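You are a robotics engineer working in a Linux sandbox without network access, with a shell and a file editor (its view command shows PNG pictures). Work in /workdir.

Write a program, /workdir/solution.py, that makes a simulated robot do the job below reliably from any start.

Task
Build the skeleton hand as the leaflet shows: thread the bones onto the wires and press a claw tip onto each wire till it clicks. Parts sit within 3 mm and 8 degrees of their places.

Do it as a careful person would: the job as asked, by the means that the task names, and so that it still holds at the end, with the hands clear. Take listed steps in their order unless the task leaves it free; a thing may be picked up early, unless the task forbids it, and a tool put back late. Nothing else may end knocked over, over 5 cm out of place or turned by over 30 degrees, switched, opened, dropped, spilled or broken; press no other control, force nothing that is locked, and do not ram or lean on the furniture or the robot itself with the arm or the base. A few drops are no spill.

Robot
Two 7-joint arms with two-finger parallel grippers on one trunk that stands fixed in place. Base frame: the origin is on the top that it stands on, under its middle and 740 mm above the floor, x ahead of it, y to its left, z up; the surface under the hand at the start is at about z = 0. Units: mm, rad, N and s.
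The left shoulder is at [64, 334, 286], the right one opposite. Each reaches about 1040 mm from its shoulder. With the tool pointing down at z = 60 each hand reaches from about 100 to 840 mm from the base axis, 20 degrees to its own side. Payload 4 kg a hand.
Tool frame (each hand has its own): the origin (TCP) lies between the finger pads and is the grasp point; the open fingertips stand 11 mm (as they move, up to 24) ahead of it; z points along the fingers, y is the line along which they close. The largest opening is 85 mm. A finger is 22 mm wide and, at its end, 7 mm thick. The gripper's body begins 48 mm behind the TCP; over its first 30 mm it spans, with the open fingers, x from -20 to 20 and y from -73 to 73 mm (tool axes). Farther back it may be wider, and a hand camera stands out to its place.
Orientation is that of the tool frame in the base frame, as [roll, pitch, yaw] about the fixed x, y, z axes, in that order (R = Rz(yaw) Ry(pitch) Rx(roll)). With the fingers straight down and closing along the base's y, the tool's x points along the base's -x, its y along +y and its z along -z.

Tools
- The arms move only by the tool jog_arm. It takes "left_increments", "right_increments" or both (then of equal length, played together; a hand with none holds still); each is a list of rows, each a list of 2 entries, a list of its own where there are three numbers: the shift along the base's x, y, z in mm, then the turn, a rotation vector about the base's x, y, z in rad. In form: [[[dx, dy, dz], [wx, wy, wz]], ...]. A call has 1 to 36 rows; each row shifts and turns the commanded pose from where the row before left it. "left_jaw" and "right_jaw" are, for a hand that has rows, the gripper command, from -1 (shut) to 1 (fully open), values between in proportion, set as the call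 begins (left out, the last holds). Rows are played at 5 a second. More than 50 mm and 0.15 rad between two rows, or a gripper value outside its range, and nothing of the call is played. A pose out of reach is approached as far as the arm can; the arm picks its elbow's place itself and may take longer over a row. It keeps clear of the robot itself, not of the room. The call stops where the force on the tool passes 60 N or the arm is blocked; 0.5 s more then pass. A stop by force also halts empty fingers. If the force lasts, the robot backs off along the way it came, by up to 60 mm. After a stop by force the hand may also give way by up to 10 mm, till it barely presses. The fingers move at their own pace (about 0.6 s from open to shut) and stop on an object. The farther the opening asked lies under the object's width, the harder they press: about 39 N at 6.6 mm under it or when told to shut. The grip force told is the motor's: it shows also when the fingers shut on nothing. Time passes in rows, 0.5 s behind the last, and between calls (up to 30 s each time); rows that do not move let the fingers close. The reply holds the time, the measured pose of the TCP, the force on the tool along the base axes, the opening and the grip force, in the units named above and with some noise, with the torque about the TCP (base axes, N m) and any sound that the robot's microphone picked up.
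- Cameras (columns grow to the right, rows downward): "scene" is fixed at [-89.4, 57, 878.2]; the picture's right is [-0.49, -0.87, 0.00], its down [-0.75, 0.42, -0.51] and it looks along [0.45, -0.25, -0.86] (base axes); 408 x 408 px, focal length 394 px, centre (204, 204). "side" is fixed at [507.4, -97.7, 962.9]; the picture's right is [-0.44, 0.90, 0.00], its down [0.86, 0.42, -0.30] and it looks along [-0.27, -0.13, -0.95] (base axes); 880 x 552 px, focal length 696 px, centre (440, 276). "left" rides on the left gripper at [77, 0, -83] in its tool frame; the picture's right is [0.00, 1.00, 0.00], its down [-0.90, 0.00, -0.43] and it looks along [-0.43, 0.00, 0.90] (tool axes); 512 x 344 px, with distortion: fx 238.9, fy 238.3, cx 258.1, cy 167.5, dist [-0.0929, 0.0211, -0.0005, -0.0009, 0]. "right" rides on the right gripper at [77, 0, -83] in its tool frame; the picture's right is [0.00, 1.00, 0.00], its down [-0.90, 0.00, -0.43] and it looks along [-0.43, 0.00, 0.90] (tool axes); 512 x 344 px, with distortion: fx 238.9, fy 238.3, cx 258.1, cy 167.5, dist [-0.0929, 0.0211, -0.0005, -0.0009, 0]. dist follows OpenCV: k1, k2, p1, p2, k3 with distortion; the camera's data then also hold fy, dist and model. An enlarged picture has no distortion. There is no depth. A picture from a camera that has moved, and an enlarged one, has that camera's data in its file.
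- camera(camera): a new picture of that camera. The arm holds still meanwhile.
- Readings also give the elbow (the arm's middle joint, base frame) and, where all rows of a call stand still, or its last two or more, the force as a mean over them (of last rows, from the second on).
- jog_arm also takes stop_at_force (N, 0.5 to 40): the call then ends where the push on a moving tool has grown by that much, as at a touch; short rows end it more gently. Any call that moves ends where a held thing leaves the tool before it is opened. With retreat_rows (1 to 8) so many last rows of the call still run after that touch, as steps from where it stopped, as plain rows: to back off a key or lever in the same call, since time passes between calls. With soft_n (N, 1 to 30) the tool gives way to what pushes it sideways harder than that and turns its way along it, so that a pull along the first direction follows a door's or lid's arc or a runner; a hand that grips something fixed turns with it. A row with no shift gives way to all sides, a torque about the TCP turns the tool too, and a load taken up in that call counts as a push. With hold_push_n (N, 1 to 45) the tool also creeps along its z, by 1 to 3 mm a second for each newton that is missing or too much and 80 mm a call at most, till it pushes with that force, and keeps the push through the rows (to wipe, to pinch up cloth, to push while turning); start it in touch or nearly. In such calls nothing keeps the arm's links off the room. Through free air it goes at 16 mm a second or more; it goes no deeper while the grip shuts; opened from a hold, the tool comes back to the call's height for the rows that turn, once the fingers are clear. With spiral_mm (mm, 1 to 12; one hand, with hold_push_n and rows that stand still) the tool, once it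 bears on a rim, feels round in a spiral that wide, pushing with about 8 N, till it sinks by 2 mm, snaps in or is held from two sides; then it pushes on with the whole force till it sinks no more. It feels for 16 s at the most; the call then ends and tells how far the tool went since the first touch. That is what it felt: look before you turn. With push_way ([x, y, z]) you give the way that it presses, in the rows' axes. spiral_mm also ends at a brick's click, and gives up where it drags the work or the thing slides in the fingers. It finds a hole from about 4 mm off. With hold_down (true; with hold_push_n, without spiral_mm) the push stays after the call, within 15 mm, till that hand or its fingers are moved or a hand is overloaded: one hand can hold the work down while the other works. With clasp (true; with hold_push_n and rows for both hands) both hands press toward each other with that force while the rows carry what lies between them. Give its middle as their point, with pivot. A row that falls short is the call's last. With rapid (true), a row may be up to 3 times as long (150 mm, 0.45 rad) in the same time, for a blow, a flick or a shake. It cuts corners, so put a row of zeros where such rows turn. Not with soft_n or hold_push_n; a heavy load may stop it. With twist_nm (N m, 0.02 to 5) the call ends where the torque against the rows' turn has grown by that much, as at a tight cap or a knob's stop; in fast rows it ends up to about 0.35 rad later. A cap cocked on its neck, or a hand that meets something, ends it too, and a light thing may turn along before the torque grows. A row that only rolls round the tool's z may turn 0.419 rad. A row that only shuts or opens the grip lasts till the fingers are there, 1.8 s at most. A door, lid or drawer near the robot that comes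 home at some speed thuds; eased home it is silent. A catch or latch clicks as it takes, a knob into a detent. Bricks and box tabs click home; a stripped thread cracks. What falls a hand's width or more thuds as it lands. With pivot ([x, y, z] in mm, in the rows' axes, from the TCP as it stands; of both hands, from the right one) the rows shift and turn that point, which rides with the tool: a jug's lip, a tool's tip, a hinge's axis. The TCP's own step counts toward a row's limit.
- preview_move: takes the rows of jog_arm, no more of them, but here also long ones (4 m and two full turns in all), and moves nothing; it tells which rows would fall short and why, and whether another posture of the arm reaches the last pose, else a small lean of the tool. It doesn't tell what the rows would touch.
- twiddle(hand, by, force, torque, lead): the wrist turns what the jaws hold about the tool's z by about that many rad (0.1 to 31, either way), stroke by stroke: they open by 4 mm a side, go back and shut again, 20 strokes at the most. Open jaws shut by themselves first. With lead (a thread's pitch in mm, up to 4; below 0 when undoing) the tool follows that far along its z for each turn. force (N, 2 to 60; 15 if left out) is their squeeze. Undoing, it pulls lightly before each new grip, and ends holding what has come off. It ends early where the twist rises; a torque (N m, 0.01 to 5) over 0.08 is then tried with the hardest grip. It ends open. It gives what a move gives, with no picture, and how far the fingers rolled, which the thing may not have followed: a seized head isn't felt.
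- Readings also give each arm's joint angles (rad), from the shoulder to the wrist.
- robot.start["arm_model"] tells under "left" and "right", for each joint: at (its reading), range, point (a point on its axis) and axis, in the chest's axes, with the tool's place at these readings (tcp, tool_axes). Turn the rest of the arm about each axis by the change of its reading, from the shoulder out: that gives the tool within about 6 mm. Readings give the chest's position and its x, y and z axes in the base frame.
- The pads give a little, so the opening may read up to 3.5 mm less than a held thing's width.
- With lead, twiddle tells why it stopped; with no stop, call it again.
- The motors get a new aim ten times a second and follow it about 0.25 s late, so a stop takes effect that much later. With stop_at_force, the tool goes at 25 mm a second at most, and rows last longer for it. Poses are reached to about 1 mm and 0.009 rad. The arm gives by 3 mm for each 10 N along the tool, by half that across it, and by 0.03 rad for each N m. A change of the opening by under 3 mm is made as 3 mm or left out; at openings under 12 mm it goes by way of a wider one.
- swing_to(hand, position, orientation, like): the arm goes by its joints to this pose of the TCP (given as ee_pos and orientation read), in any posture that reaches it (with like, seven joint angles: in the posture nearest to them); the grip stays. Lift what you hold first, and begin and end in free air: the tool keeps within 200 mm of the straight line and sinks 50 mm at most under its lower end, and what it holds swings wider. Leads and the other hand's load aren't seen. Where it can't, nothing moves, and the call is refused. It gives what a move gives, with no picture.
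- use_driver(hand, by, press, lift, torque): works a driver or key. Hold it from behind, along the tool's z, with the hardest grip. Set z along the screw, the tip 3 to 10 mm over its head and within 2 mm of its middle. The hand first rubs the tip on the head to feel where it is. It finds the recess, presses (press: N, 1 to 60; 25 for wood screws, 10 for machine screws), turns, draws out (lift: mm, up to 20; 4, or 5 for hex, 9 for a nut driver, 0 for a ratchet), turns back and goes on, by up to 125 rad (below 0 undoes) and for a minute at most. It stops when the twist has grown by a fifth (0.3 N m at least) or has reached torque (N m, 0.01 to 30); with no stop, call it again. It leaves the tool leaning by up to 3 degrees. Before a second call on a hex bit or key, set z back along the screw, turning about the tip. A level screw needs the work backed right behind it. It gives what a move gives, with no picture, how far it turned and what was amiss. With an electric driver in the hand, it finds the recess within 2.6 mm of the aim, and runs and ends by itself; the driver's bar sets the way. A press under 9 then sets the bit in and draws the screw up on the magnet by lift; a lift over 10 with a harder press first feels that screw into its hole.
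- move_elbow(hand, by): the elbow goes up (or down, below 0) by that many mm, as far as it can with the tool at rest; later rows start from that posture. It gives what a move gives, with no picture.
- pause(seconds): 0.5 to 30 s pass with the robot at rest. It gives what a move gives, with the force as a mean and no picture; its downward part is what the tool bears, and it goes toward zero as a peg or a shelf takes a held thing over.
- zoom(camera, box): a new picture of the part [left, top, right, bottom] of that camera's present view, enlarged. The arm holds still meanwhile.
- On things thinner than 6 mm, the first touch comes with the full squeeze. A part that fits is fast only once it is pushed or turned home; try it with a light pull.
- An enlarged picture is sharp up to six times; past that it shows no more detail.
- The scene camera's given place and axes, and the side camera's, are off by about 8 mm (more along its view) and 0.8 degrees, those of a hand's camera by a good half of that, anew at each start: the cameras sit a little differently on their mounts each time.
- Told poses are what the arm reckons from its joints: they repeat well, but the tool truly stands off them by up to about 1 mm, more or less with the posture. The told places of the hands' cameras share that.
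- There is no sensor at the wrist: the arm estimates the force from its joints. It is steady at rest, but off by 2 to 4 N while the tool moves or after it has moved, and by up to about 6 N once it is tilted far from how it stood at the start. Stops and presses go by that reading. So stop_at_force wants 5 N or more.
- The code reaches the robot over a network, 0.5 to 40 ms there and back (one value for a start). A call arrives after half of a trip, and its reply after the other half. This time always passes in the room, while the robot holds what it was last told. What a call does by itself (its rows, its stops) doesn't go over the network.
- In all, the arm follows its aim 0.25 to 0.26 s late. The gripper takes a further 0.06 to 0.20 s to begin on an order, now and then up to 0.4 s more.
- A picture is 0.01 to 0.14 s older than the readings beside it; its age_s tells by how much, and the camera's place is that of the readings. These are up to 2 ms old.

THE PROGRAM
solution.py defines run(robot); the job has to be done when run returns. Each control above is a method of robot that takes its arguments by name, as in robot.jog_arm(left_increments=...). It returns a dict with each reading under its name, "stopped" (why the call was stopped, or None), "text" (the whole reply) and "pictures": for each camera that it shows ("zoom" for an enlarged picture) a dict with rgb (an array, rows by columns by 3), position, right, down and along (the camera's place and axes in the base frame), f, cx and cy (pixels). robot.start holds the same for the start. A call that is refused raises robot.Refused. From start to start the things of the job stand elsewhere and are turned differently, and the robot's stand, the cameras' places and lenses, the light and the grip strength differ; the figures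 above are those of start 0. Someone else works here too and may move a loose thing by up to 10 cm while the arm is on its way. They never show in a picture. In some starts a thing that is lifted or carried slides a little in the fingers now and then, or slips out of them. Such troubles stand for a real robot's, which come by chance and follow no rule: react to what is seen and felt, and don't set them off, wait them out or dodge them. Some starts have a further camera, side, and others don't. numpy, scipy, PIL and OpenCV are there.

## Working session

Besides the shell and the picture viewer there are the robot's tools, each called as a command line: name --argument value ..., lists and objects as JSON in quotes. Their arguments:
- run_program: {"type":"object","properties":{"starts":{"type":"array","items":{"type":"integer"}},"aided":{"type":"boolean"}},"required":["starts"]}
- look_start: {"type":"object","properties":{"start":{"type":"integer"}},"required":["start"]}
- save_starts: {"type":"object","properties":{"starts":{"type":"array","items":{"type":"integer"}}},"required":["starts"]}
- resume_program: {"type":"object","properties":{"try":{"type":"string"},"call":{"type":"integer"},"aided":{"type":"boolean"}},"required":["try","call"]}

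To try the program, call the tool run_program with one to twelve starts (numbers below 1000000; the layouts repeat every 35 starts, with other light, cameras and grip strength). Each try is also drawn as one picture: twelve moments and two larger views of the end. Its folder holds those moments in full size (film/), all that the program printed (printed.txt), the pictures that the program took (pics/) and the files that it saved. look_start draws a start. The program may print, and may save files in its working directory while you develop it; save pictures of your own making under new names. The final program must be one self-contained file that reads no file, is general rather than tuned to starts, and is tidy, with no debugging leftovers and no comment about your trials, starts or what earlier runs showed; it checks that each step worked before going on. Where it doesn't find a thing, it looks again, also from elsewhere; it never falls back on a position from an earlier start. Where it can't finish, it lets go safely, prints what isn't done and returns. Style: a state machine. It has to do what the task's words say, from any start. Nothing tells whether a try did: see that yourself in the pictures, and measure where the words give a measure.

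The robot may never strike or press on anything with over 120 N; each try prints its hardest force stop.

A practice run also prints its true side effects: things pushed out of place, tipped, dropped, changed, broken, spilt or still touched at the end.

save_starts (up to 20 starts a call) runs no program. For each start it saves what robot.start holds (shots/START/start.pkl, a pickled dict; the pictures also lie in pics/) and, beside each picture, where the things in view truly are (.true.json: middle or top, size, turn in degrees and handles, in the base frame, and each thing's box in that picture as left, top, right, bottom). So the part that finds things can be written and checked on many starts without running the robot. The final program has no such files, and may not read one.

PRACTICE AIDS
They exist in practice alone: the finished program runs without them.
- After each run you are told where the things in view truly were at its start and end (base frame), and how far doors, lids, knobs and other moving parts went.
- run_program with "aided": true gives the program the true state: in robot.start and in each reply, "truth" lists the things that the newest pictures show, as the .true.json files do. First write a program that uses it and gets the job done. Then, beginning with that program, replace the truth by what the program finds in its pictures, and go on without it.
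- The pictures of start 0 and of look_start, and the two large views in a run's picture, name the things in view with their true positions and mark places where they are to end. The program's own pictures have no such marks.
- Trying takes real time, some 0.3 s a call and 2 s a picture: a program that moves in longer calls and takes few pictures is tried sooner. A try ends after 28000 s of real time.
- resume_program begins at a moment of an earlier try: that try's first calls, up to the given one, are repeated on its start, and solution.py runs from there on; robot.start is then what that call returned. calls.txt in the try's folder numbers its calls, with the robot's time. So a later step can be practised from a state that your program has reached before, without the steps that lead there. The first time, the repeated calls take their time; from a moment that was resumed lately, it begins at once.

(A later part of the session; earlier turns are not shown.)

```bash
cd /workdir && cat lv && grep -n "CHOOSE\|NUDGE\|TROUBLE\|grip \|SURVEY\|SEARCH\|palm " runs/027_start16/log.txt | tail -90 | cut -c1-260
```

```text
#!/bin/bash
# lv run from to : compact log between call numbers
awk -v a=$2 -v b=$3 '/^\[/{n=substr($1,2)+0} n>=a&&n<=b' runs/$1/log.txt | grep -v "fills\|^END" | sed 's/stopped in row/row/; s/(\(right\|left\) hand): the force on the tool changed[^[]*/T /; s/; the comma[^[]*//; s/ cpu .*//; s/  */ /g; s/\[ /[/g' | cut -c1-${W:-170}
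470:[580] t=730 CHOOSE right ('claw tip', 4)
471:   grip left stand part [ 306.13 -516.26    9.13] [ 0.37  0.89 -0.28] tcp [ 311.57 -503.21   23.56] tilt 55 y [-0.92  0.38] 34.0 None fail 0.3 cpu 0.5
475:   grip left stand part [ 304.61 -517.26    9.13] [ 0.38  0.88 -0.28] tcp [ 310.17 -504.26   23.56] tilt 55 y [-0.92  0.39] 34.0 None fail 0.3 cpu 0.7
491:[603] t=775 CHOOSE left ('claw tip', 4)
492:   grip left mount part [ 195.37 -361.69   17.27] [0. 0. 1.] tcp [ 195.37 -361.69   35.38] tilt 0 y [-0.87  0.5 ] 34.0 None fail 0.6 cpu 0.1
501:[608] t=791 SEARCH left ('claw tip', 4)
502:   palm [ 303.39 -190.67    1.77] -1.628 [ 693. -780.] c(471 -487 9|-0.28) c(352 -58 9|-0.13) c(148 -130 9|-0.28) c(180 -332 9|-0.28) cpu 5.1
503:[616] t=804 CHOOSE left ('claw tip', 4)
504:   grip left lay part [ 471.04 -486.93    9.1 ] [-0.76  0.59 -0.28] tcp [ 461.76 -479.74   24.26] tilt 55 y [-0.61 -0.79] 34.0 None fail 0.0 cpu 0.7
508:   grip left lay part [ 469.55 -485.51    9.1 ] [-0.76  0.59 -0.28] tcp [ 465.72 -482.53   25.36] tilt 50 y [-0.61 -0.79] 34.0 None fail 0.0 cpu 0.7
526:[641] t=848 CHOOSE left ('claw tip', 4)
527:   grip left stand part [ 415.91 -515.97    9.11] [-0.68  0.67 -0.28] tcp [ 406.99 -507.17   24.27] tilt 55 y [-0.7  -0.71] 34.0 None fail 0.3 cpu 0.3
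531:   grip left stand part [ 415.68 -515.46    9.12] [-0.66  0.7  -0.28] tcp [ 407.05 -506.36   24.28] tilt 55 y [-0.73 -0.69] 34.0 None fail 0.3 cpu 0.7
549:[664] t=878 CHOOSE left ('claw tip', 4)
550:   grip left mount part [ 173.88 -207.85   17.17] [0. 0. 1.] tcp [ 173.88 -207.85   35.29] tilt 0 y [-0.97 -0.26] 34.0 None fail 0.6 cpu 0.1
554:   grip left mount part [ 170.95 -210.11   10.2 ] [-0.  0.  1.] tcp [ 170.95 -210.11   28.32] tilt 0 y [-0.97 -0.26] 34.0 None fail 0.6 cpu 0.6
567:     fit refit_palm [680, 682] d [-0.07  0.32 -1.31] r [-0.03  0.05  0.01] like [0.9, 0.93]
576:     fit refit_palm [693, 695] d [ 0.   -0.61  0.79] r [-0.04  0.    0.19] like [0.9, 0.9]
580:[695] t=917 CHOOSE left ('claw tip', 1)
581:   grip left lay part [ 147.99 -129.59    9.13] [-0.3   0.91 -0.28] tcp [ 149.28 -133.57   27.15] tilt 0 y [-0.95 -0.31] 34.0 None fail 1.1 cpu 1.0
585:   grip left lay part [ 147.37 -128.68    9.13] [-0.3   0.91 -0.28] tcp [ 148.68 -132.65   27.15] tilt 0 y [-0.95 -0.31] 34.0 None fail 1.1 cpu 0.8
602:[717] t=943 CHOOSE left ('claw tip', 1)
603:   grip left stand part [151.8  -97.97   9.13] [ 0.89  0.37 -0.28] tcp [163.37 -93.14  23.56] tilt 55 y [-0.39  0.92] 34.0 None fail 1.4 cpu 0.3
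612:   grip left stand part [151.5  -98.68   9.13] [ 0.89  0.37 -0.28] tcp [163.07 -93.85  23.56] tilt 55 y [-0.39  0.92] 34.0 None fail 1.4 cpu 0.8
624:   TROUBLE stopped in row 27 (left hand): the held thing left the tool; the commanded pose is now the measured one [  96.8 -130.3   65.6] [ 1.36  0.71  0.38  2.13 -1.51  0.86  0.45]
626:[737] t=975 SEARCH left ('claw tip', 1)
627:   palm [ 303.33 -190.96    1.25] -1.624 [ 693. -780.] c(352 -58 9|-0.13) c(180 -332 9|-0.28) c(125 -131 10|1.00) cpu 1.0
628:[745] t=988 CHOOSE left ('claw tip', 1)
629:   grip left mount part [ 124.55 -130.67   10.2 ] [0. 0. 1.] tcp [ 124.55 -130.67   28.32] tilt 0 y [-1.  0.] 34.0 None fail 0.0 cpu 0.1
633:   grip left mount part [ 124.5  -130.53   10.2 ] [0. 0. 1.] tcp [ 124.5  -130.53   28.32] tilt 0 y [-1.  0.] 34.0 None fail 0.0 cpu 0.5
645:     fit refit_palm [760, 762] d [ 0.1   0.96 -0.84] r [ 0.06  0.   -0.26] like [0.91, 0.93]
655:     fit refit_palm [775, 777] d [ 0.05 -0.68  0.31] r [ 0.03 -0.01  0.32] like [0.91, 0.9]
659:[777] t=1021 CHOOSE left ('claw tip', 3)
660:   grip left lay part [ 179.53 -331.59    9.12] [-0.62  0.73 -0.28] tcp [ 185.34 -338.44   24.92] tilt 0 y [-0.76 -0.65] 34.0 None fail 1.1 cpu 0.8
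664:   grip left lay part [ 178.32 -331.04    9.12] [-0.62  0.73 -0.28] tcp [ 184.11 -337.91   24.92] tilt 0 y [-0.76 -0.64] 34.0 None fail 1.1 cpu 0.8
680:[805] t=1068 CHOOSE left ('claw tip', 3)
681:   grip left stand part [152.08 -98.08   9.12] [ 0.89  0.36 -0.28] tcp [163.71 -93.4   23.56] tilt 55 y [-0.37  0.93] 34.0 None fail 1.4 cpu 0.4
685:   grip left stand part [151.45 -99.23   9.12] [ 0.89  0.35 -0.28] tcp [163.11 -94.63  23.56] tilt 55 y [-0.37  0.93] 34.0 None fail 1.4 cpu 0.7
700:[828] t=1103 CHOOSE left ('claw tip', 3)
701:   grip left mount part [ 151.86 -163.91   17.1 ] [0. 0. 1.] tcp [ 151.86 -163.91   35.22] tilt 0 y [-0.71  0.71] 34.0 None fail 1.7 cpu 0.1
710:   grip left mount part [ 154.09 -165.84   10.2 ] [0. 0. 1.] tcp [ 154.09 -165.84   28.32] tilt 0 y [-0.71  0.71] 34.0 None fail 1.7 cpu 0.7
723:     fit refit_palm [844, 846] d [-0.18  0.17 -0.61] r [-0.02  0.03 -0.29] like [0.91, 0.9]
733:     fit refit_palm [859, 861] d [ 0.01 -0.49  0.55] r [-0.09 -0.05  0.17] like [0.9, 0.91]
737:[861] t=1146 CHOOSE left ('claw tip', 2)
738:   grip left nudge part [351.78 -58.25   9.42] [ 0.92  0.38 -0.13] tcp [320.8  -62.37  28.91] tilt -17 y [ 0.97 -0.26] 0 [ 67.61 -18.12   0.  ] fail 0.0 cpu 1.8
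742:   grip left nudge part [350.08 -59.02   9.12] [ 0.9   0.35 -0.28] tcp [318.93 -63.09  28.91] tilt -17 y [ 0.97 -0.26] 0 [ 67.61 -18.12   0.  ] fail 0.0 cpu 0.9
750:[873] t=1163 NUDGE left ('claw tip', 2)
752:[875] t=1168 SEARCH left ('claw tip', 2)
753:   palm [ 303.3  -190.99    0.66] -1.625 [ 693. -780.] c(363 -57 9|-0.28) cpu 4.5
754:[883] t=1179 CHOOSE left ('claw tip', 2)
755:   grip left nudge part [363.04 -56.79   9.1 ] [ 0.92  0.28 -0.28] tcp [331.9  -60.87  28.91] tilt -17 y [ 0.97 -0.26] 0 [ 67.61 -18.12   0.  ] fail 0.0 cpu 1.5
759:   grip left nudge part [363.25 -57.52   9.1 ] [ 0.92  0.27 -0.28] tcp [332.11 -61.6   28.91] tilt -17 y [ 0.97 -0.26] 0 [ 67.61 -18.12   0.  ] fail 0.0 cpu 0.9
767:[895] t=1196 NUDGE left ('claw tip', 2)
769:[897] t=1201 SEARCH left ('claw tip', 2)
770:   palm [ 303.3  -190.99    0.66] -1.625 [ 693. -780.] c(384 -57 9|-0.28) cpu 3.2
771:[905] t=1211 CHOOSE left ('claw tip', 2)
772:   grip left nudge part [384.06 -56.83   9.1 ] [ 0.92  0.28 -0.28] tcp [417.05 -68.83  26.75] tilt 0 y [ 1. -0.] 0 [-45.   0.   0.] fail 0.0 cpu 1.5
776:   grip left nudge part [384.3  -57.58   9.12] [ 0.93  0.26 -0.28] tcp [353.2  -61.67  28.91] tilt -17 y [ 0.97 -0.26] 0 [ 43.47 -11.65   0.  ] fail 0.0 cpu 0.9
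783:[919] t=1235 NUDGE left ('claw tip', 2)
785:[921] t=1239 SEARCH left ('claw tip', 2)
786:   palm [ 303.3  -190.99    0.66] -1.625 [ 693. -780.] c(404 -58 9|-0.28) cpu 3.7
787:[929] t=1249 CHOOSE left ('claw tip', 2)
788:   grip left nudge part [403.65 -57.71   9.11] [ 0.93  0.26 -0.28] tcp [376.03 -69.71  26.75] tilt 0 y [-1.  0.] 0 [45.  0.  0.] fail 1.0 cpu 1.6
792:[933] t=1260 CHOOSE left ('claw tip', 2)
793:[933] t=1260 SURVEY left ('claw tip', 2)
794:   palm [ 304.31 -190.88   -0.65] -1.636 [ 693. -780.] c(406 -56 9|-0.28) cpu 15.0
795:[1009] t=1311 CHOOSE right ('claw tip', 2)
796:[1009] t=1311 SURVEY right ('claw tip', 2)
797:   palm [ 304.25 -190.63    2.02] -1.629 [ 693. -780.] c(405 -57 9|-0.28) cpu 20.3
798:[1075] t=1368 CHOOSE left ('claw tip', 2)
799:   grip left nudge part [405.   -56.89   9.11] [ 0.92  0.26 -0.28] tcp [373.87 -60.97  28.91] tilt -17 y [ 0.97 -0.26] 0 [25.11 -6.73  0.  ] fail 1.5 cpu 1.5
803:   grip left nudge part [403.69 -57.76   9.1 ] [ 0.92  0.27 -0.28] tcp [372.55 -61.84  28.91] tilt -17 y [ 0.97 -0.26] 0 [25.11 -6.73  0.  ] fail 1.5 cpu 0.9
809:[1085] t=1400 NUDGE left ('claw tip', 2)
811:[1087] t=1404 SEARCH left ('claw tip', 2)
812:   palm [ 304.25 -190.63    2.02] -1.629 [ 693. -780.] c(413 -57 9|-0.28) cpu 4.0
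813:[1095] t=1417 CHOOSE left ('claw tip', 2)
814:   grip right nudge part [413.39 -56.86   9.11] [ 0.91  0.32 -0.28] tcp [384.65 -62.86  28.91] tilt 17 y [-1.  0.] 0 [26.  0.  0.] fail 2.5 cpu 0.6
818:   grip right nudge part [415.49 -57.45   9.1 ] [ 0.92  0.27 -0.28] tcp [386.9  -63.45  26.75] tilt 0 y [-1.  0.] 0 [26.  0.  0.] fail 2.5 cpu 0.8
824:[1107] t=1446 NUDGE right ('claw tip', 2)
826:[1109] t=1450 SEARCH right ('claw tip', 2)
827:   palm [ 304.25 -190.63    2.02] -1.629 [ 693. -780.] c(435 -57 9|-0.28) cpu 2.4
828:[1117] t=1462 CHOOSE right ('claw tip', 2)
829:[1117] t=1462 SURVEY right ('claw tip', 2)
830:   palm [ 304.25 -191.23    0.85] -1.632 [ 693. -780.] c(434 -57 9|-0.28) cpu 15.7
831:[1198] t=1536 CHOOSE left ('claw tip', 2)
832:[1198] t=1536 SURVEY left ('claw tip', 2)
833:   palm [ 304.51 -191.09    0.15] -1.629 [ 693. -780.] c(435 -56 9|-0.28) l(427 220 10|-0.00) cpu 16.0
834:[1264] t=1600 CHOOSE right ('claw tip', 2)
835:[1264] t=1600 SURVEY right ('claw tip', 2)
836:   palm [ 304.51 -191.09    0.15] -1.629 [ 693. -780.] c(435 -56 9|-0.28) l(427 220 10|-0.00) cpu 0.0
```

```bash
cd /workdir && cat src/g_plans.py
```

```text
# ------------------------------------------------------------------ choosing grips and places

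LEAST_TILT, MOST_TILT, STAND_LEAN = np.radians([-45, 55, 10])
FLOOR_GAP, POINT_DIP, NUDGE_HEIGHT = 0.6, 2.5, 2.5
HOVER = 48.0
CLEAR_OPENING = 33.0
LEAST_DEPTH = 22.0
SIDE_LOOKS = ((-29.0, 29.0), (0.0, 56.0), (-56.0, 0.0))

Grip = collections.namedtuple("Grip", "hand tcp tool opening purpose stroke", defaults=[None])
SETTINGS_DOWN = {"mount": ("stand", "lay", "leave"), "stand": ("stand", "lay", "leave"),
                 "lay": ("lay", "stand", "leave"), "shift": ("lay", "stand", "leave"), "span": ("leave",)}
Mounting = collections.namedtuple("Mounting", "merit tool tilt sides")


def righting_tilt(axis):
    """The tool's tilt that sets upright what lies along an axis of the tool frame."""
    return np.arctan2(axis[0], -axis[2])


def lowest_corner(tool):
    """How far the lower corner of the fingertips lies under the TCP."""
    return PAD_HALF_WIDTH * abs(tool[..., 2, 0]) - PAD_FRONT * tool[..., 2, 2]


def upright_grips(part, tilt):
    """Grips from above on a standing part, as rows of (TCP, yaw, tilt, merit)."""
    yaw, height = lattice(circle(24), [4.0, 6.0] if part.kind is CLAW else [2.6, 10.5, 16.5]).T
    front = part.place + (height[:, None] - part.kind.foot + 4 * abs(tilt)) * UP
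    return np.c_[front - PAD_FRONT * tool_axes(yaw, tilt)[:, :, 2], yaw, tilt + 0 * yaw, -height / 3, 2 * part.kind.radius + 0 * yaw]


def cross_grips(part, to_stand):
    """Grips across a part's rim at any tilt, as rows of (TCP, yaw, tilt, merit): such as can stand it up, or any."""
    rows, skin = [], part.skin()[::3]
    ends = [part.axis] if part.kind is CLAW or part.stands else [part.axis, -part.axis]
    tilts = np.radians([55, 50, 45, 40, 35, 20, 10, 0, -10, -20, -35, -40, -45])
    for axis, flip, tilt in itertools.product(ends, circle(16 if part.stands else 2), tilts):
        yaw = np.arctan2(axis[1], axis[0]) + flip
        tool = tool_axes(yaw, tilt)
        upright = righting_tilt(axis @ tool)
        lean = upright - np.clip(upright, LEAST_TILT, MOST_TILT)
        if to_stand and abs(lean) > STAND_LEAN:
            continue
        rim = part.place + np.linspace(*part.kind.rim, 5)[:, None] * axis
        lows = np.unique(np.maximum(rim[2, 2] - np.arange(3, 17, 1.5), part.bottom() + FLOOR_GAP))
        along, low = lattice(np.arange(-16, 16.1, 0.8), lows).T
        tcp = (rim[2] - PAD_FRONT * tool[:, 2] + along[:, None] * heading(yaw)) * (1, 1, 0) + (low + lowest_corner(tool))[:, None] * UP
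        on_pad = (rim - tcp[:, None]) @ tool
        hold = np.minimum(PAD_HALF_WIDTH - abs(on_pad[..., 0]), PAD_FRONT - on_pad[..., 2]).max(1)
        merit, good = np.minimum(hold, 6.5) - 2 * abs(tilt) - 0.02 * abs(along), hold > 2.4
        if to_stand:
            stood = tool_axes(0.0, upright - lean)
            up = tool @ stood[2]
            drop = (skin @ up).min() - tcp @ up + lowest_corner(stood)
            merit, good = merit - 8 * abs(lean) - 0.8 * np.maximum(drop - 1.2, 0) - abs(upright), good & (drop < 5)
        grips = np.c_[tcp, np.tile([yaw, tilt], (len(tcp), 1)), merit, np.full(len(tcp), 2 * part.kind.radius)][good]
        rows.append(grips[np.argsort(-merit[good])[:5 if part.stands else 50:2]])
    return np.vstack(rows + [np.zeros((0, 7))])


def shifting_grips(part):
    """Grips that only serve to take a part out of a tight place: askew, shallow, or where it is thin."""
    rows, skin = [], part.skin()[::2]
    stations = np.arange(-8.7, 22, 4.35) if part.kind is CLAW else np.linspace(-1, 1, 7) * part.kind.rim[0]
    thinness = part.kind.radius - np.interp(stations, *part.kind.profile.T)
    stations = part.place + stations[:, None] * part.axis
    lows = part.bottom() + np.array([FLOOR_GAP, 3.5, 6.5])
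    skews, tilts = np.radians([0, 15, -15, 30, -30, 45, -45]), np.radians([0, 12, -12, 28, -28])
    for flip, skew, tilt in itertools.product(circle(2), skews, tilts):
        yaw = np.arctan2(part.axis[1], part.axis[0]) + flip + skew
        tool = tool_axes(yaw, tilt)
        station, along, low = lattice(range(len(stations)), np.arange(-9, 10, 3.0), lows).T
        middle = stations[station.astype(int)]
        tcp = (middle - PAD_FRONT * tool[:, 2] + along[:, None] * heading(yaw)) * (1, 1, 0) + (low + lowest_corner(tool))[:, None] * UP
        on_pad, between = (stations - tcp[:, None]) @ tool, (skin - tcp[:, None]) @ tool
        hold = np.sort(np.minimum(PAD_HALF_WIDTH - 2.5 - abs(on_pad[..., 0]), PAD_FRONT - on_pad[..., 2]))[:, -2]
        across = np.where(abs(between[..., 0]) < PAD_HALF_WIDTH + 3 + 20 * abs(tilt), between[..., 1], 0)
        tcp += (across.max(1) + across.min(1))[:, None] / 2 * tool[:, 1]
        merit = 1.5 * np.minimum(hold, 4) - 6 * abs(skew) - 3 * abs(tilt) - 0.15 * abs(along)
        merit -= 0.8 * np.where(abs(on_pad[..., 0]) < PAD_HALF_WIDTH, thinness, 9).min(1)
        rows.append(np.c_[tcp, np.tile([yaw, tilt], (len(tcp), 1)), merit, np.ptp(across, axis=1)][hold > 1.8])
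    return np.vstack(rows)


def spanning_grips(part):
    """Grips from end to end on a lying part, which need no room beside it."""
    azimuth = np.arctan2(part.axis[1], part.axis[0])
    ends = (part.skin() - part.place) @ heading(azimuth)
    tilts = [0.0] if part.kind is CLAW else [0, -0.25, 0.25, -0.5, 0.5]
    yaw, tilt, aside = lattice(azimuth + circle(2) + np.pi / 2, tilts, np.arange(-6, 7, 3.0)).T
    middle = part.place * (1, 1, 0) + part.bottom() * UP + (ends.max() + ends.min()) / 2 * heading(azimuth)
    tools = tool_axes(yaw, tilt)
    tcp = (middle - PAD_FRONT * tools[:, :, 2] + aside[:, None] * heading(yaw)) * (1, 1, 0)
    tcp[:, 2] = middle[2] + FLOOR_GAP + lowest_corner(tools)
    return np.c_[tcp, yaw, tilt, -0.3 * abs(aside) - 4 * abs(tilt), np.ptp(ends) + 0 * yaw]


class Bench:
    """What is known of the bench, and what the arms can do on it."""

    def __init__(self, arms):
        self.arms = arms
        self.walls, self.leaflets = (590.0, -415.0), None
        self.boards = self.clutter = self.palm = None
        self.parts, self.known_mountings = [], {}
        self.shunned = {hand: [] for hand in HANDS}

    def room(self, hand, heights, other_joints=None):
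        other = self.arms[HANDS[hand == HANDS[0]]]
        for arm in self.arms.values():
            raise_disc(heights, arm.shoulder, 48, 345)
        q = PARKED * other.signs if other_joints is None else other_joints
        return Room(self.arms[hand], heights, self.walls, other.capsules(q), self.shunned[hand])

    def heights(self, without=None, clutter=True):
        """The height map; until the bench has been looked over, one that is higher than anything on it."""
        if self.palm is None:
            return np.where(MAP_X > 370, 275, 205).astype(np.float32)
        heights = np.max([self.leaflets, self.boards, self.clutter * clutter], axis=0)
        for body in self.parts + [self.palm]:
            if body is not without:
                heights_of(body, heights)
        return heights

    def heights_round(self, wire):
        """The heights of all but one wire and what is on it."""
        return self.heights() * (np.hypot(MAP_X - self.palm.tip(wire)[0], MAP_Y - self.palm.tip(wire)[1]) > 21)

    def near(self, place, but=None):
        return [body for body in self.parts + [self.palm] if body is not but and np.linalg.norm(body.place - place) < 180]

    def rested(self, part):
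        """A part in the nearest pose in which it could be at rest."""
        axis, droop = part.axis, -CLAW_DROOP * (part.kind is CLAW)
        if axis[2] > 0.96:
            axis = UP
        elif abs(np.arcsin(axis[2]) - droop) < 0.12:
            axis = heading(np.arctan2(axis[1], axis[0]), droop)
        rested = Part(part.kind, part.place, axis)
        under = np.maximum(self.boards, heights_of(self.palm))[cells(rested.skin())]
        sink = min(rested.bottom() - np.r_[0, np.intersect1d(under, (BOARD_TOP, PALM_BASE[2]))], key=abs)
        rested.place[2] -= sink * (abs(sink) < 6.5)
        return rested

    def mountings(self, hand, wire):
        """The ways in which a hand can work over a wire, the best first."""
        whereabouts = tuple(np.round(np.r_[self.palm.place[:2] / 5, self.palm.yaw * 20]))
        key = hand, wire, tuple(self.palm.stacks), whereabouts, len(self.shunned[hand])
        if key not in self.known_mountings:
            room = self.room(hand, self.heights_round(wire))
            flip, skew, tilt = lattice([0, np.pi], [0, -0.25, 0.25, -0.55, 0.55, -0.85, 0.85], [0, -0.2, 0.2]).T
            tools = tool_axes(self.palm.yaw + flip + skew, tilt)
            low = self.palm.tip(wire) - (LEAST_DEPTH - 3) * UP - PAD_FRONT * tools[:, :, 2]
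            rise = self.clear_height() + 45 - low[0, 2]
            ease = room.ease(low, tools, CLEAR_OPENING, rise, 2)
            found = []
            for sides in SIDE_LOOKS:
                least = np.min([ease] + [room.ease(low + rise * UP + side * tools[:, :, 1], tools, 20) for side in sides], 0)
                merit = np.minimum(least, 0.4) - 0.6 * abs(skew) - 2 * abs(tilt) - 0.002 * abs(sum(sides))
                found += [Mounting(merit[i], tools[i], tilt[i], sides) for i in np.flatnonzero(least > 0.04)]
            self.known_mountings[key] = sorted(found, key=lambda mounting: -mounting.merit)
        return self.known_mountings[key]

    def clear_height(self):
        """The height of the palm with all that is on it."""
        return max(max(self.palm.seat(wire)[2], self.palm.tip(wire)[2]) for wire in range(len(FINGERS)))

    def clearance(self, heights, places):
        """How far places lie from the nearest thing."""
        free = (heights == 0) & (MAP_X < self.walls[0] - 40) & (MAP_Y > self.walls[1] + 60)
        return CELL * cv2.distanceTransform(free.astype(np.uint8), cv2.DIST_L2, 5)[cells(places)]

    def spots(self, heights, origin):
        """Free places on the bench top, first those that are roomy and lie on the way from an origin to the palm."""
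        spots = lattice(np.arange(130, 600, 22.0), np.arange(-648, 460, 22.0), [0.0])
        clearance = self.clearance(heights, spots)
        merit = np.minimum(clearance, 65) - 0.15 * np.maximum(260 - spots[:, 0], 0)
        merit -= np.linalg.norm(spots - self.palm.place, axis=1) / 18 + np.linalg.norm(spots - origin, axis=1) / 9
        order = np.argsort(-merit)
        return spots[order[clearance[order] > 34]]

    def setting_down(self, hand, part, held, purpose, wire):
        """The tool's pose to 'stand' or 'lay' a part where the next step can take it, or just to 'leave' it; or None."""
        tilt = righting_tilt(held.axes[:, 2]) * (purpose != "leave")
        if purpose == "lay":
            tilt -= np.sign(tilt) * (np.pi / 2 + CLAW_DROOP * (held.kind is CLAW))
        opening = np.ptp(held.skin()[:, 1]) + 15
        if not LEAST_TILT - 2 * STAND_LEAN < tilt < MOST_TILT + 2 * STAND_LEAN:
            return None
        tools = tool_axes(circle(16), np.clip(tilt, LEAST_TILT, MOST_TILT))
        offsets = max(lowest_corner(tools[0]), -(held.skin() @ tools[0, 2]).min()) * UP - tools @ held.place * (1, 1, 0)
        heights = self.heights(part)
        rooms = {name: self.room(name, heights) for name in HANDS}
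        takers = [name for name in HANDS if purpose != "stand" or self.mountings(name, wire)]
        spots = self.spots(heights, part.place)
        for batch in (spots[i:i + 30] for i in range(0, min(len(spots), 600), 30)):
            tcp, tool = (batch[:, None] + offsets).reshape(-1, 3), np.tile(tools, (len(batch), 1, 1))
            ease = rooms[hand].ease(tcp + 2 * UP, tool, max(opening, CLEAR_OPENING), HOVER, 6).reshape(len(batch), -1)
            if ease.max() < 0.1:
                continue
            place = np.repeat(batch, len(tools), axis=0)
            if purpose == "stand":
                after = place + 28 * UP, tool_axes(np.tile(circle(16), len(batch)))
            else:
                head = tool @ held.axes[:, 2]
                tool_after = tool_axes(np.arctan2(head[:, 1], head[:, 0]), MOST_TILT)
                after = place + 12 * UP - PAD_FRONT * tool_after[:, :, 2], tool_after
            if purpose != "leave":
                then = [rooms[name].ease(*after, 40, HOVER, 8) - 0.1 * (name != hand) for name in takers]
                then = np.max(then + [0 * tcp[:, 0]], 0).reshape(ease.shape)
                ease = np.minimum(ease, np.sort(then)[:, -4, None] if purpose == "stand" else then)
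            if ease.max() >= 0.1:
                best = np.argmax(np.where(ease < 0.1, -9, np.minimum(ease, 0.45)) - 0.006 * np.arange(len(batch))[:, None])
                return tcp[best], tool[best]
        return None

    def nudging(self, hand, part, clutter):
        """The best stroke by which the shut fingertips can push a part to where it has more room; or None."""
        heights, skin = self.heights(part, clutter), part.skin()[::7]
        way, length, quarter, tilt, aside = lattice(circle(24), [26.0, 45.0, 70.0, 105.0], circle(4), [0, -0.3, 0.3],
                                                    [0, -6, 6, -12, 12]).T
        ahead, across, tools = heading(way), heading(way + np.pi / 2), tool_axes(way + quarter, tilt)
        strokes = length[:, None] * ahead
        buried = np.array([(heights[cells(skin + share * strokes[:, None])] > skin[:, 2] + 1).mean(1)
                           for share in np.linspace(0, 1, 8)])
        clearance = np.minimum(self.clearance(heights, part.place + np.vstack([np.zeros(3), strokes])), 42)
        tips = finger_skin(0)[finger_skin(0)[:, 2] > 6] @ np.swapaxes(tools, 1, 2)
        height = part.bottom() + NUDGE_HEIGHT - tips[..., 2].min(1)
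        met = abs(across @ (skin - part.place).T - aside[:, None]) < PAD_HALF_WIDTH + 3
        behind = dot(tips, ahead[:, None]).max(1) + (met * (ahead @ (part.place - skin).T)).max(1) + 2
        tcp = (part.place - behind[:, None] * ahead + aside[:, None] * across) * (1, 1, 0) + height[:, None] * UP
        merit = clearance[1:] - 0.1 * length - 6 * abs(tilt) - 0.5 * abs(aside) + 3 * abs(np.sin(quarter))
        merit += 3 * np.sin(part.failures * (way + 1)) - 8 * (part.kind is CLAW) * (ahead @ part.axis < -0.7)
        room, good = self.room(hand, heights), np.flatnonzero(buried.max(0) < buried[0] + 0.04)
        for share in np.linspace(0, 1, 6):
            if len(good):
                ease = room.ease(tcp[good] + share * strokes[good], tools[good], 0, HOVER)
                merit[good] += 4 * np.minimum(ease, 0.3)
                good = good[ease > 0.03]
        best = max(good, key=merit.__getitem__, default=None)
        return None if best is None else Grip(hand, tcp[best], tools[best], 0, "nudge", strokes[best])

    def grip(self, hand, part, purpose, wire, posture=None, clutter=True):
        """The best grip by which a hand can take a part for one of the PURPOSES; or None."""
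        if purpose == "nudge":
            return self.nudging(hand, part, clutter)
        mounting = next(iter(self.mountings(hand, wire)), None)
        if purpose == "mount" and not (mounting and part.stands) or purpose in ("lay", "shift", "span") and part.stands:
            return None
        rows = (upright_grips(part, mounting.tilt) if purpose == "mount" else
                shifting_grips(part) if purpose == "shift" else
                spanning_grips(part) if purpose == "span" else cross_grips(part, purpose == "stand"))
        if not len(rows):
            return None
        room, tools = self.room(hand, self.heights(part, clutter)), tool_axes(rows[:, 3], rows[:, 4])
        floor = min(self.boards[cells(part.place)], BOARD_TOP) if part.bottom() > BOARD_TOP / 2 else 0
        rows[:, 2] = np.maximum(rows[:, 2], floor + FLOOR_GAP + lowest_corner(tools))
        ease = room.ease(rows[:, :3], tools, rows[:, 6], HOVER)
        rows, tools, ease = rows[ease > 0.03], tools[ease > 0.03], ease[ease > 0.03]
        if not len(rows):
            return None
        openings, roominess = np.zeros((2, len(rows)))
        for level, (extra, spare) in enumerate(((7, 0), (11, 0), (15, 0), (15, 4)), 1):
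            fits = np.flatnonzero(roominess == level - 1)
            fits = fits[room.ease(rows[fits, :3], tools[fits], rows[fits, 6] + extra, 0, spare) > 0] if len(fits) else fits
            openings[fits], roominess[fits] = rows[fits, 6] + extra, level
        q = room.arm.inverse(rows[:, :3], tools)[0]
        if posture is None and mounting:
            posture = room.arm.posture(self.palm.tip(wire) + 40 * UP, mounting.tool)
        merit = rows[:, 5] + 1.2 * roominess + 8 * np.minimum(ease, 0.35) + 1.5 * np.sin(int(part.failures) * (rows[:, 3] + 1))
        merit -= 0 if posture is None else 0.4 * abs(q - posture).max(1)
        tried = set()
        for best in np.argsort(-merit):
            if roominess[best] and round(rows[best, 4], 2) not in tried and len(tried) < 4:
                held = part.gripped(rows[best, :3], tools[best])
                if purpose == "mount" or self.setting_down(hand, part, held, SETTINGS_DOWN[purpose][0], wire):
                    dip = POINT_DIP * (purpose == "span" and part.kind is CLAW)
                    return Grip(hand, rows[best, :3] - dip * UP, tools[best], openings[best], purpose)
                tried.add(round(rows[best, 4], 2))
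        return None

    def viewpoints(self, hand, target, aside, above, count, opening, posture, but=None):
        """Poses from which the hand's camera sees a point from different sides; the last is the nearest to a posture."""
        room = self.room(hand, self.heights())
        yaw, tilt, side, level, ahead = lattice(circle(12), [0, -0.35, 0.35], [-1, 1, 0], [0, 1, 2], [45, 0]).T
        tools = tool_axes(yaw, tilt)
        rays = np.einsum("nij,nj->ni", tools, np.c_[ahead, side * aside, -above - 60 * level])
        tcp = target + rays - tools @ CAMERA_PLACE
        ease = room.ease(tcp, tools, opening, 0, 14)
        blocked = self.room(hand, self.heights(but)).above(target + np.linspace(0.12, 1, 60)[:, None] * rays[:, None], 8) < 0
        merit = 3 * np.minimum(ease, 0.3) + 0.6 * abs(side) - 2 * abs(tilt) - 0.5 * level + 0.004 * ahead - 3 * blocked
        q, rays = room.arm.inverse(tcp, tools)[0], unit(rays)
        merit = np.where(ease > 0.03, merit, -99) - 0.5 * abs(q - posture).max(1)
        chosen = [merit.argmax()]
        while len(chosen) < count:
            apart = np.linalg.norm(rays[:, None] - rays[chosen], axis=2).min(1)
            chosen.append(np.argmax(merit + 8 * np.minimum(apart, 0.38) - 0.4 * abs(q - q[chosen[-1]]).max(1)))
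        if merit[chosen].min() < -50:
            raise Trouble("there is no place to look from")
        return [(tcp[i], tools[i]) for i in chosen[::-1]]
```

```bash
cd /workdir && ls runs/027_start16/ runs/027_start16/pics | head -20 && ls runs/027_start16/snap | tail -30 && cat dev/benches.py && cat dev/mm.py
```

```text
runs/027_start16/:
calls.txt
f
film
film.png
log.txt
pics
printed.txt
snap
solution.py

runs/027_start16/pics:
000_left.json
000_left.png
000_right.json
000_right.png
000_scene.json
000_scene.png
000_side.json
000_side.png
0828_choose.pkl
0832_pick.pkl
0842_carry.pkl
0857_check.pkl
0861_choose.pkl
0865_pick.pkl
0875_search.pkl
0883_choose.pkl
0887_pick.pkl
0897_search.pkl
0905_choose.pkl
0912_pick.pkl
0921_search.pkl
0929_choose.pkl
0933_choose.pkl
0933_survey.pkl
1009_choose.pkl
1009_survey.pkl
1075_choose.pkl
1079_pick.pkl
1087_search.pkl
1095_choose.pkl
1101_pick.pkl
1109_search.pkl
1117_choose.pkl
1117_survey.pkl
1198_choose.pkl
1198_survey.pkl
1264_choose.pkl
1264_survey.pkl
from dev.data import *
import zlib, io, glob
def bench_of(m,s):
    st=pickle.load(open(f'shots/{s%35}/start.pkl','rb')); f=f'/tmp/bench{s}.pkl'
    if not os.path.exists(f):
        g=sorted(glob.glob(f'runs/*_start{s}/snap/*_choose.pkl')); d=g[-1].split('/')[1]; g=[x for x in g if d in x][0]
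        class U(pickle.Unpickler):
            def persistent_load(u,i): return getattr(m,i[2:]) if i[0]=='g' else m.KINDS[int(i[2:])] if i[0]=='k' else None
        b=U(io.BytesIO(zlib.decompress(open(g,'rb').read()))).load()[2]['bench']
        pickle.dump(dict(walls=b.walls,leaflets=b.leaflets,boards=b.boards,clutter=b.clutter,palm=(b.palm.place,b.palm.yaw),parts=[(m.KINDS.index(p.kind),p.place,p.axis) for p in b.parts]),open(f,'wb'))
    b=load_bench(m,f,st); b.parts=[b.rested(p) for p in b.parts]; return b
def draw(m,b,c,r=130,text=''):
    H=b.heights(); i,j=m.cells(np.array(c)); n=r//2; W=np.pad(H,n)[i:i+2*n,j:j+2*n]
    im=cv2.applyColorMap(np.clip(np.sqrt(W/270)*255,0,255).astype(np.uint8),cv2.COLORMAP_TURBO)
    X=np.pad(m.MAP_X,n,mode='edge')[i:i+2*n,j:j+2*n]; Y=np.pad(m.MAP_Y,n,mode='edge')[i:i+2*n,j:j+2*n]
    im[(X>b.walls[0])|(Y<b.walls[1])]=255; im[np.pad(b.clutter,n)[i:i+2*n,j:j+2*n]>0]//=2
    im=cv2.resize(np.ascontiguousarray(im[::-1,::-1]),None,fx=3,fy=3,interpolation=cv2.INTER_NEAREST); cv2.putText(im,text,(3,14),0,.5,(255,255,255)); cv2.circle(im,(3*n,3*n),3,(255,255,255),-1)
    return im
def snap(m,f):
    class U(pickle.Unpickler):
        def persistent_load(u,i): return getattr(m,i[2:]) if i[0]=='g' else m.KINDS[int(i[2:])] if i[0]=='k' else None
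    name,n,d=U(io.BytesIO(zlib.decompress(open(glob.glob('/workdir/runs/'+f+'*')[0],'rb').read()))).load(); B=m.Builder.__new__(m.Builder); B.__dict__.update(d); return B
np.set_printoptions(suppress=True,precision=2,linewidth=200)
import sys,cv2,numpy as np,glob,os
# usage: mm.py out cols width files...
out,cols,w=sys.argv[1],int(sys.argv[2]),int(sys.argv[3]); ims=[]
for f in sys.argv[4:]:
    im=cv2.imread(f); h=int(w*0.672); im=cv2.resize(im,(w,h),interpolation=cv2.INTER_AREA); cv2.putText(im,'/'.join(f.split('/')[-2:])[-34:],(4,14),0,.45,(0,255,255),1); ims.append(im)
while len(ims)%cols: ims.append(ims[0]*0)
cv2.imwrite(out,np.vstack([np.hstack(ims[i:i+cols]) for i in range(0,len(ims),cols)]))
```

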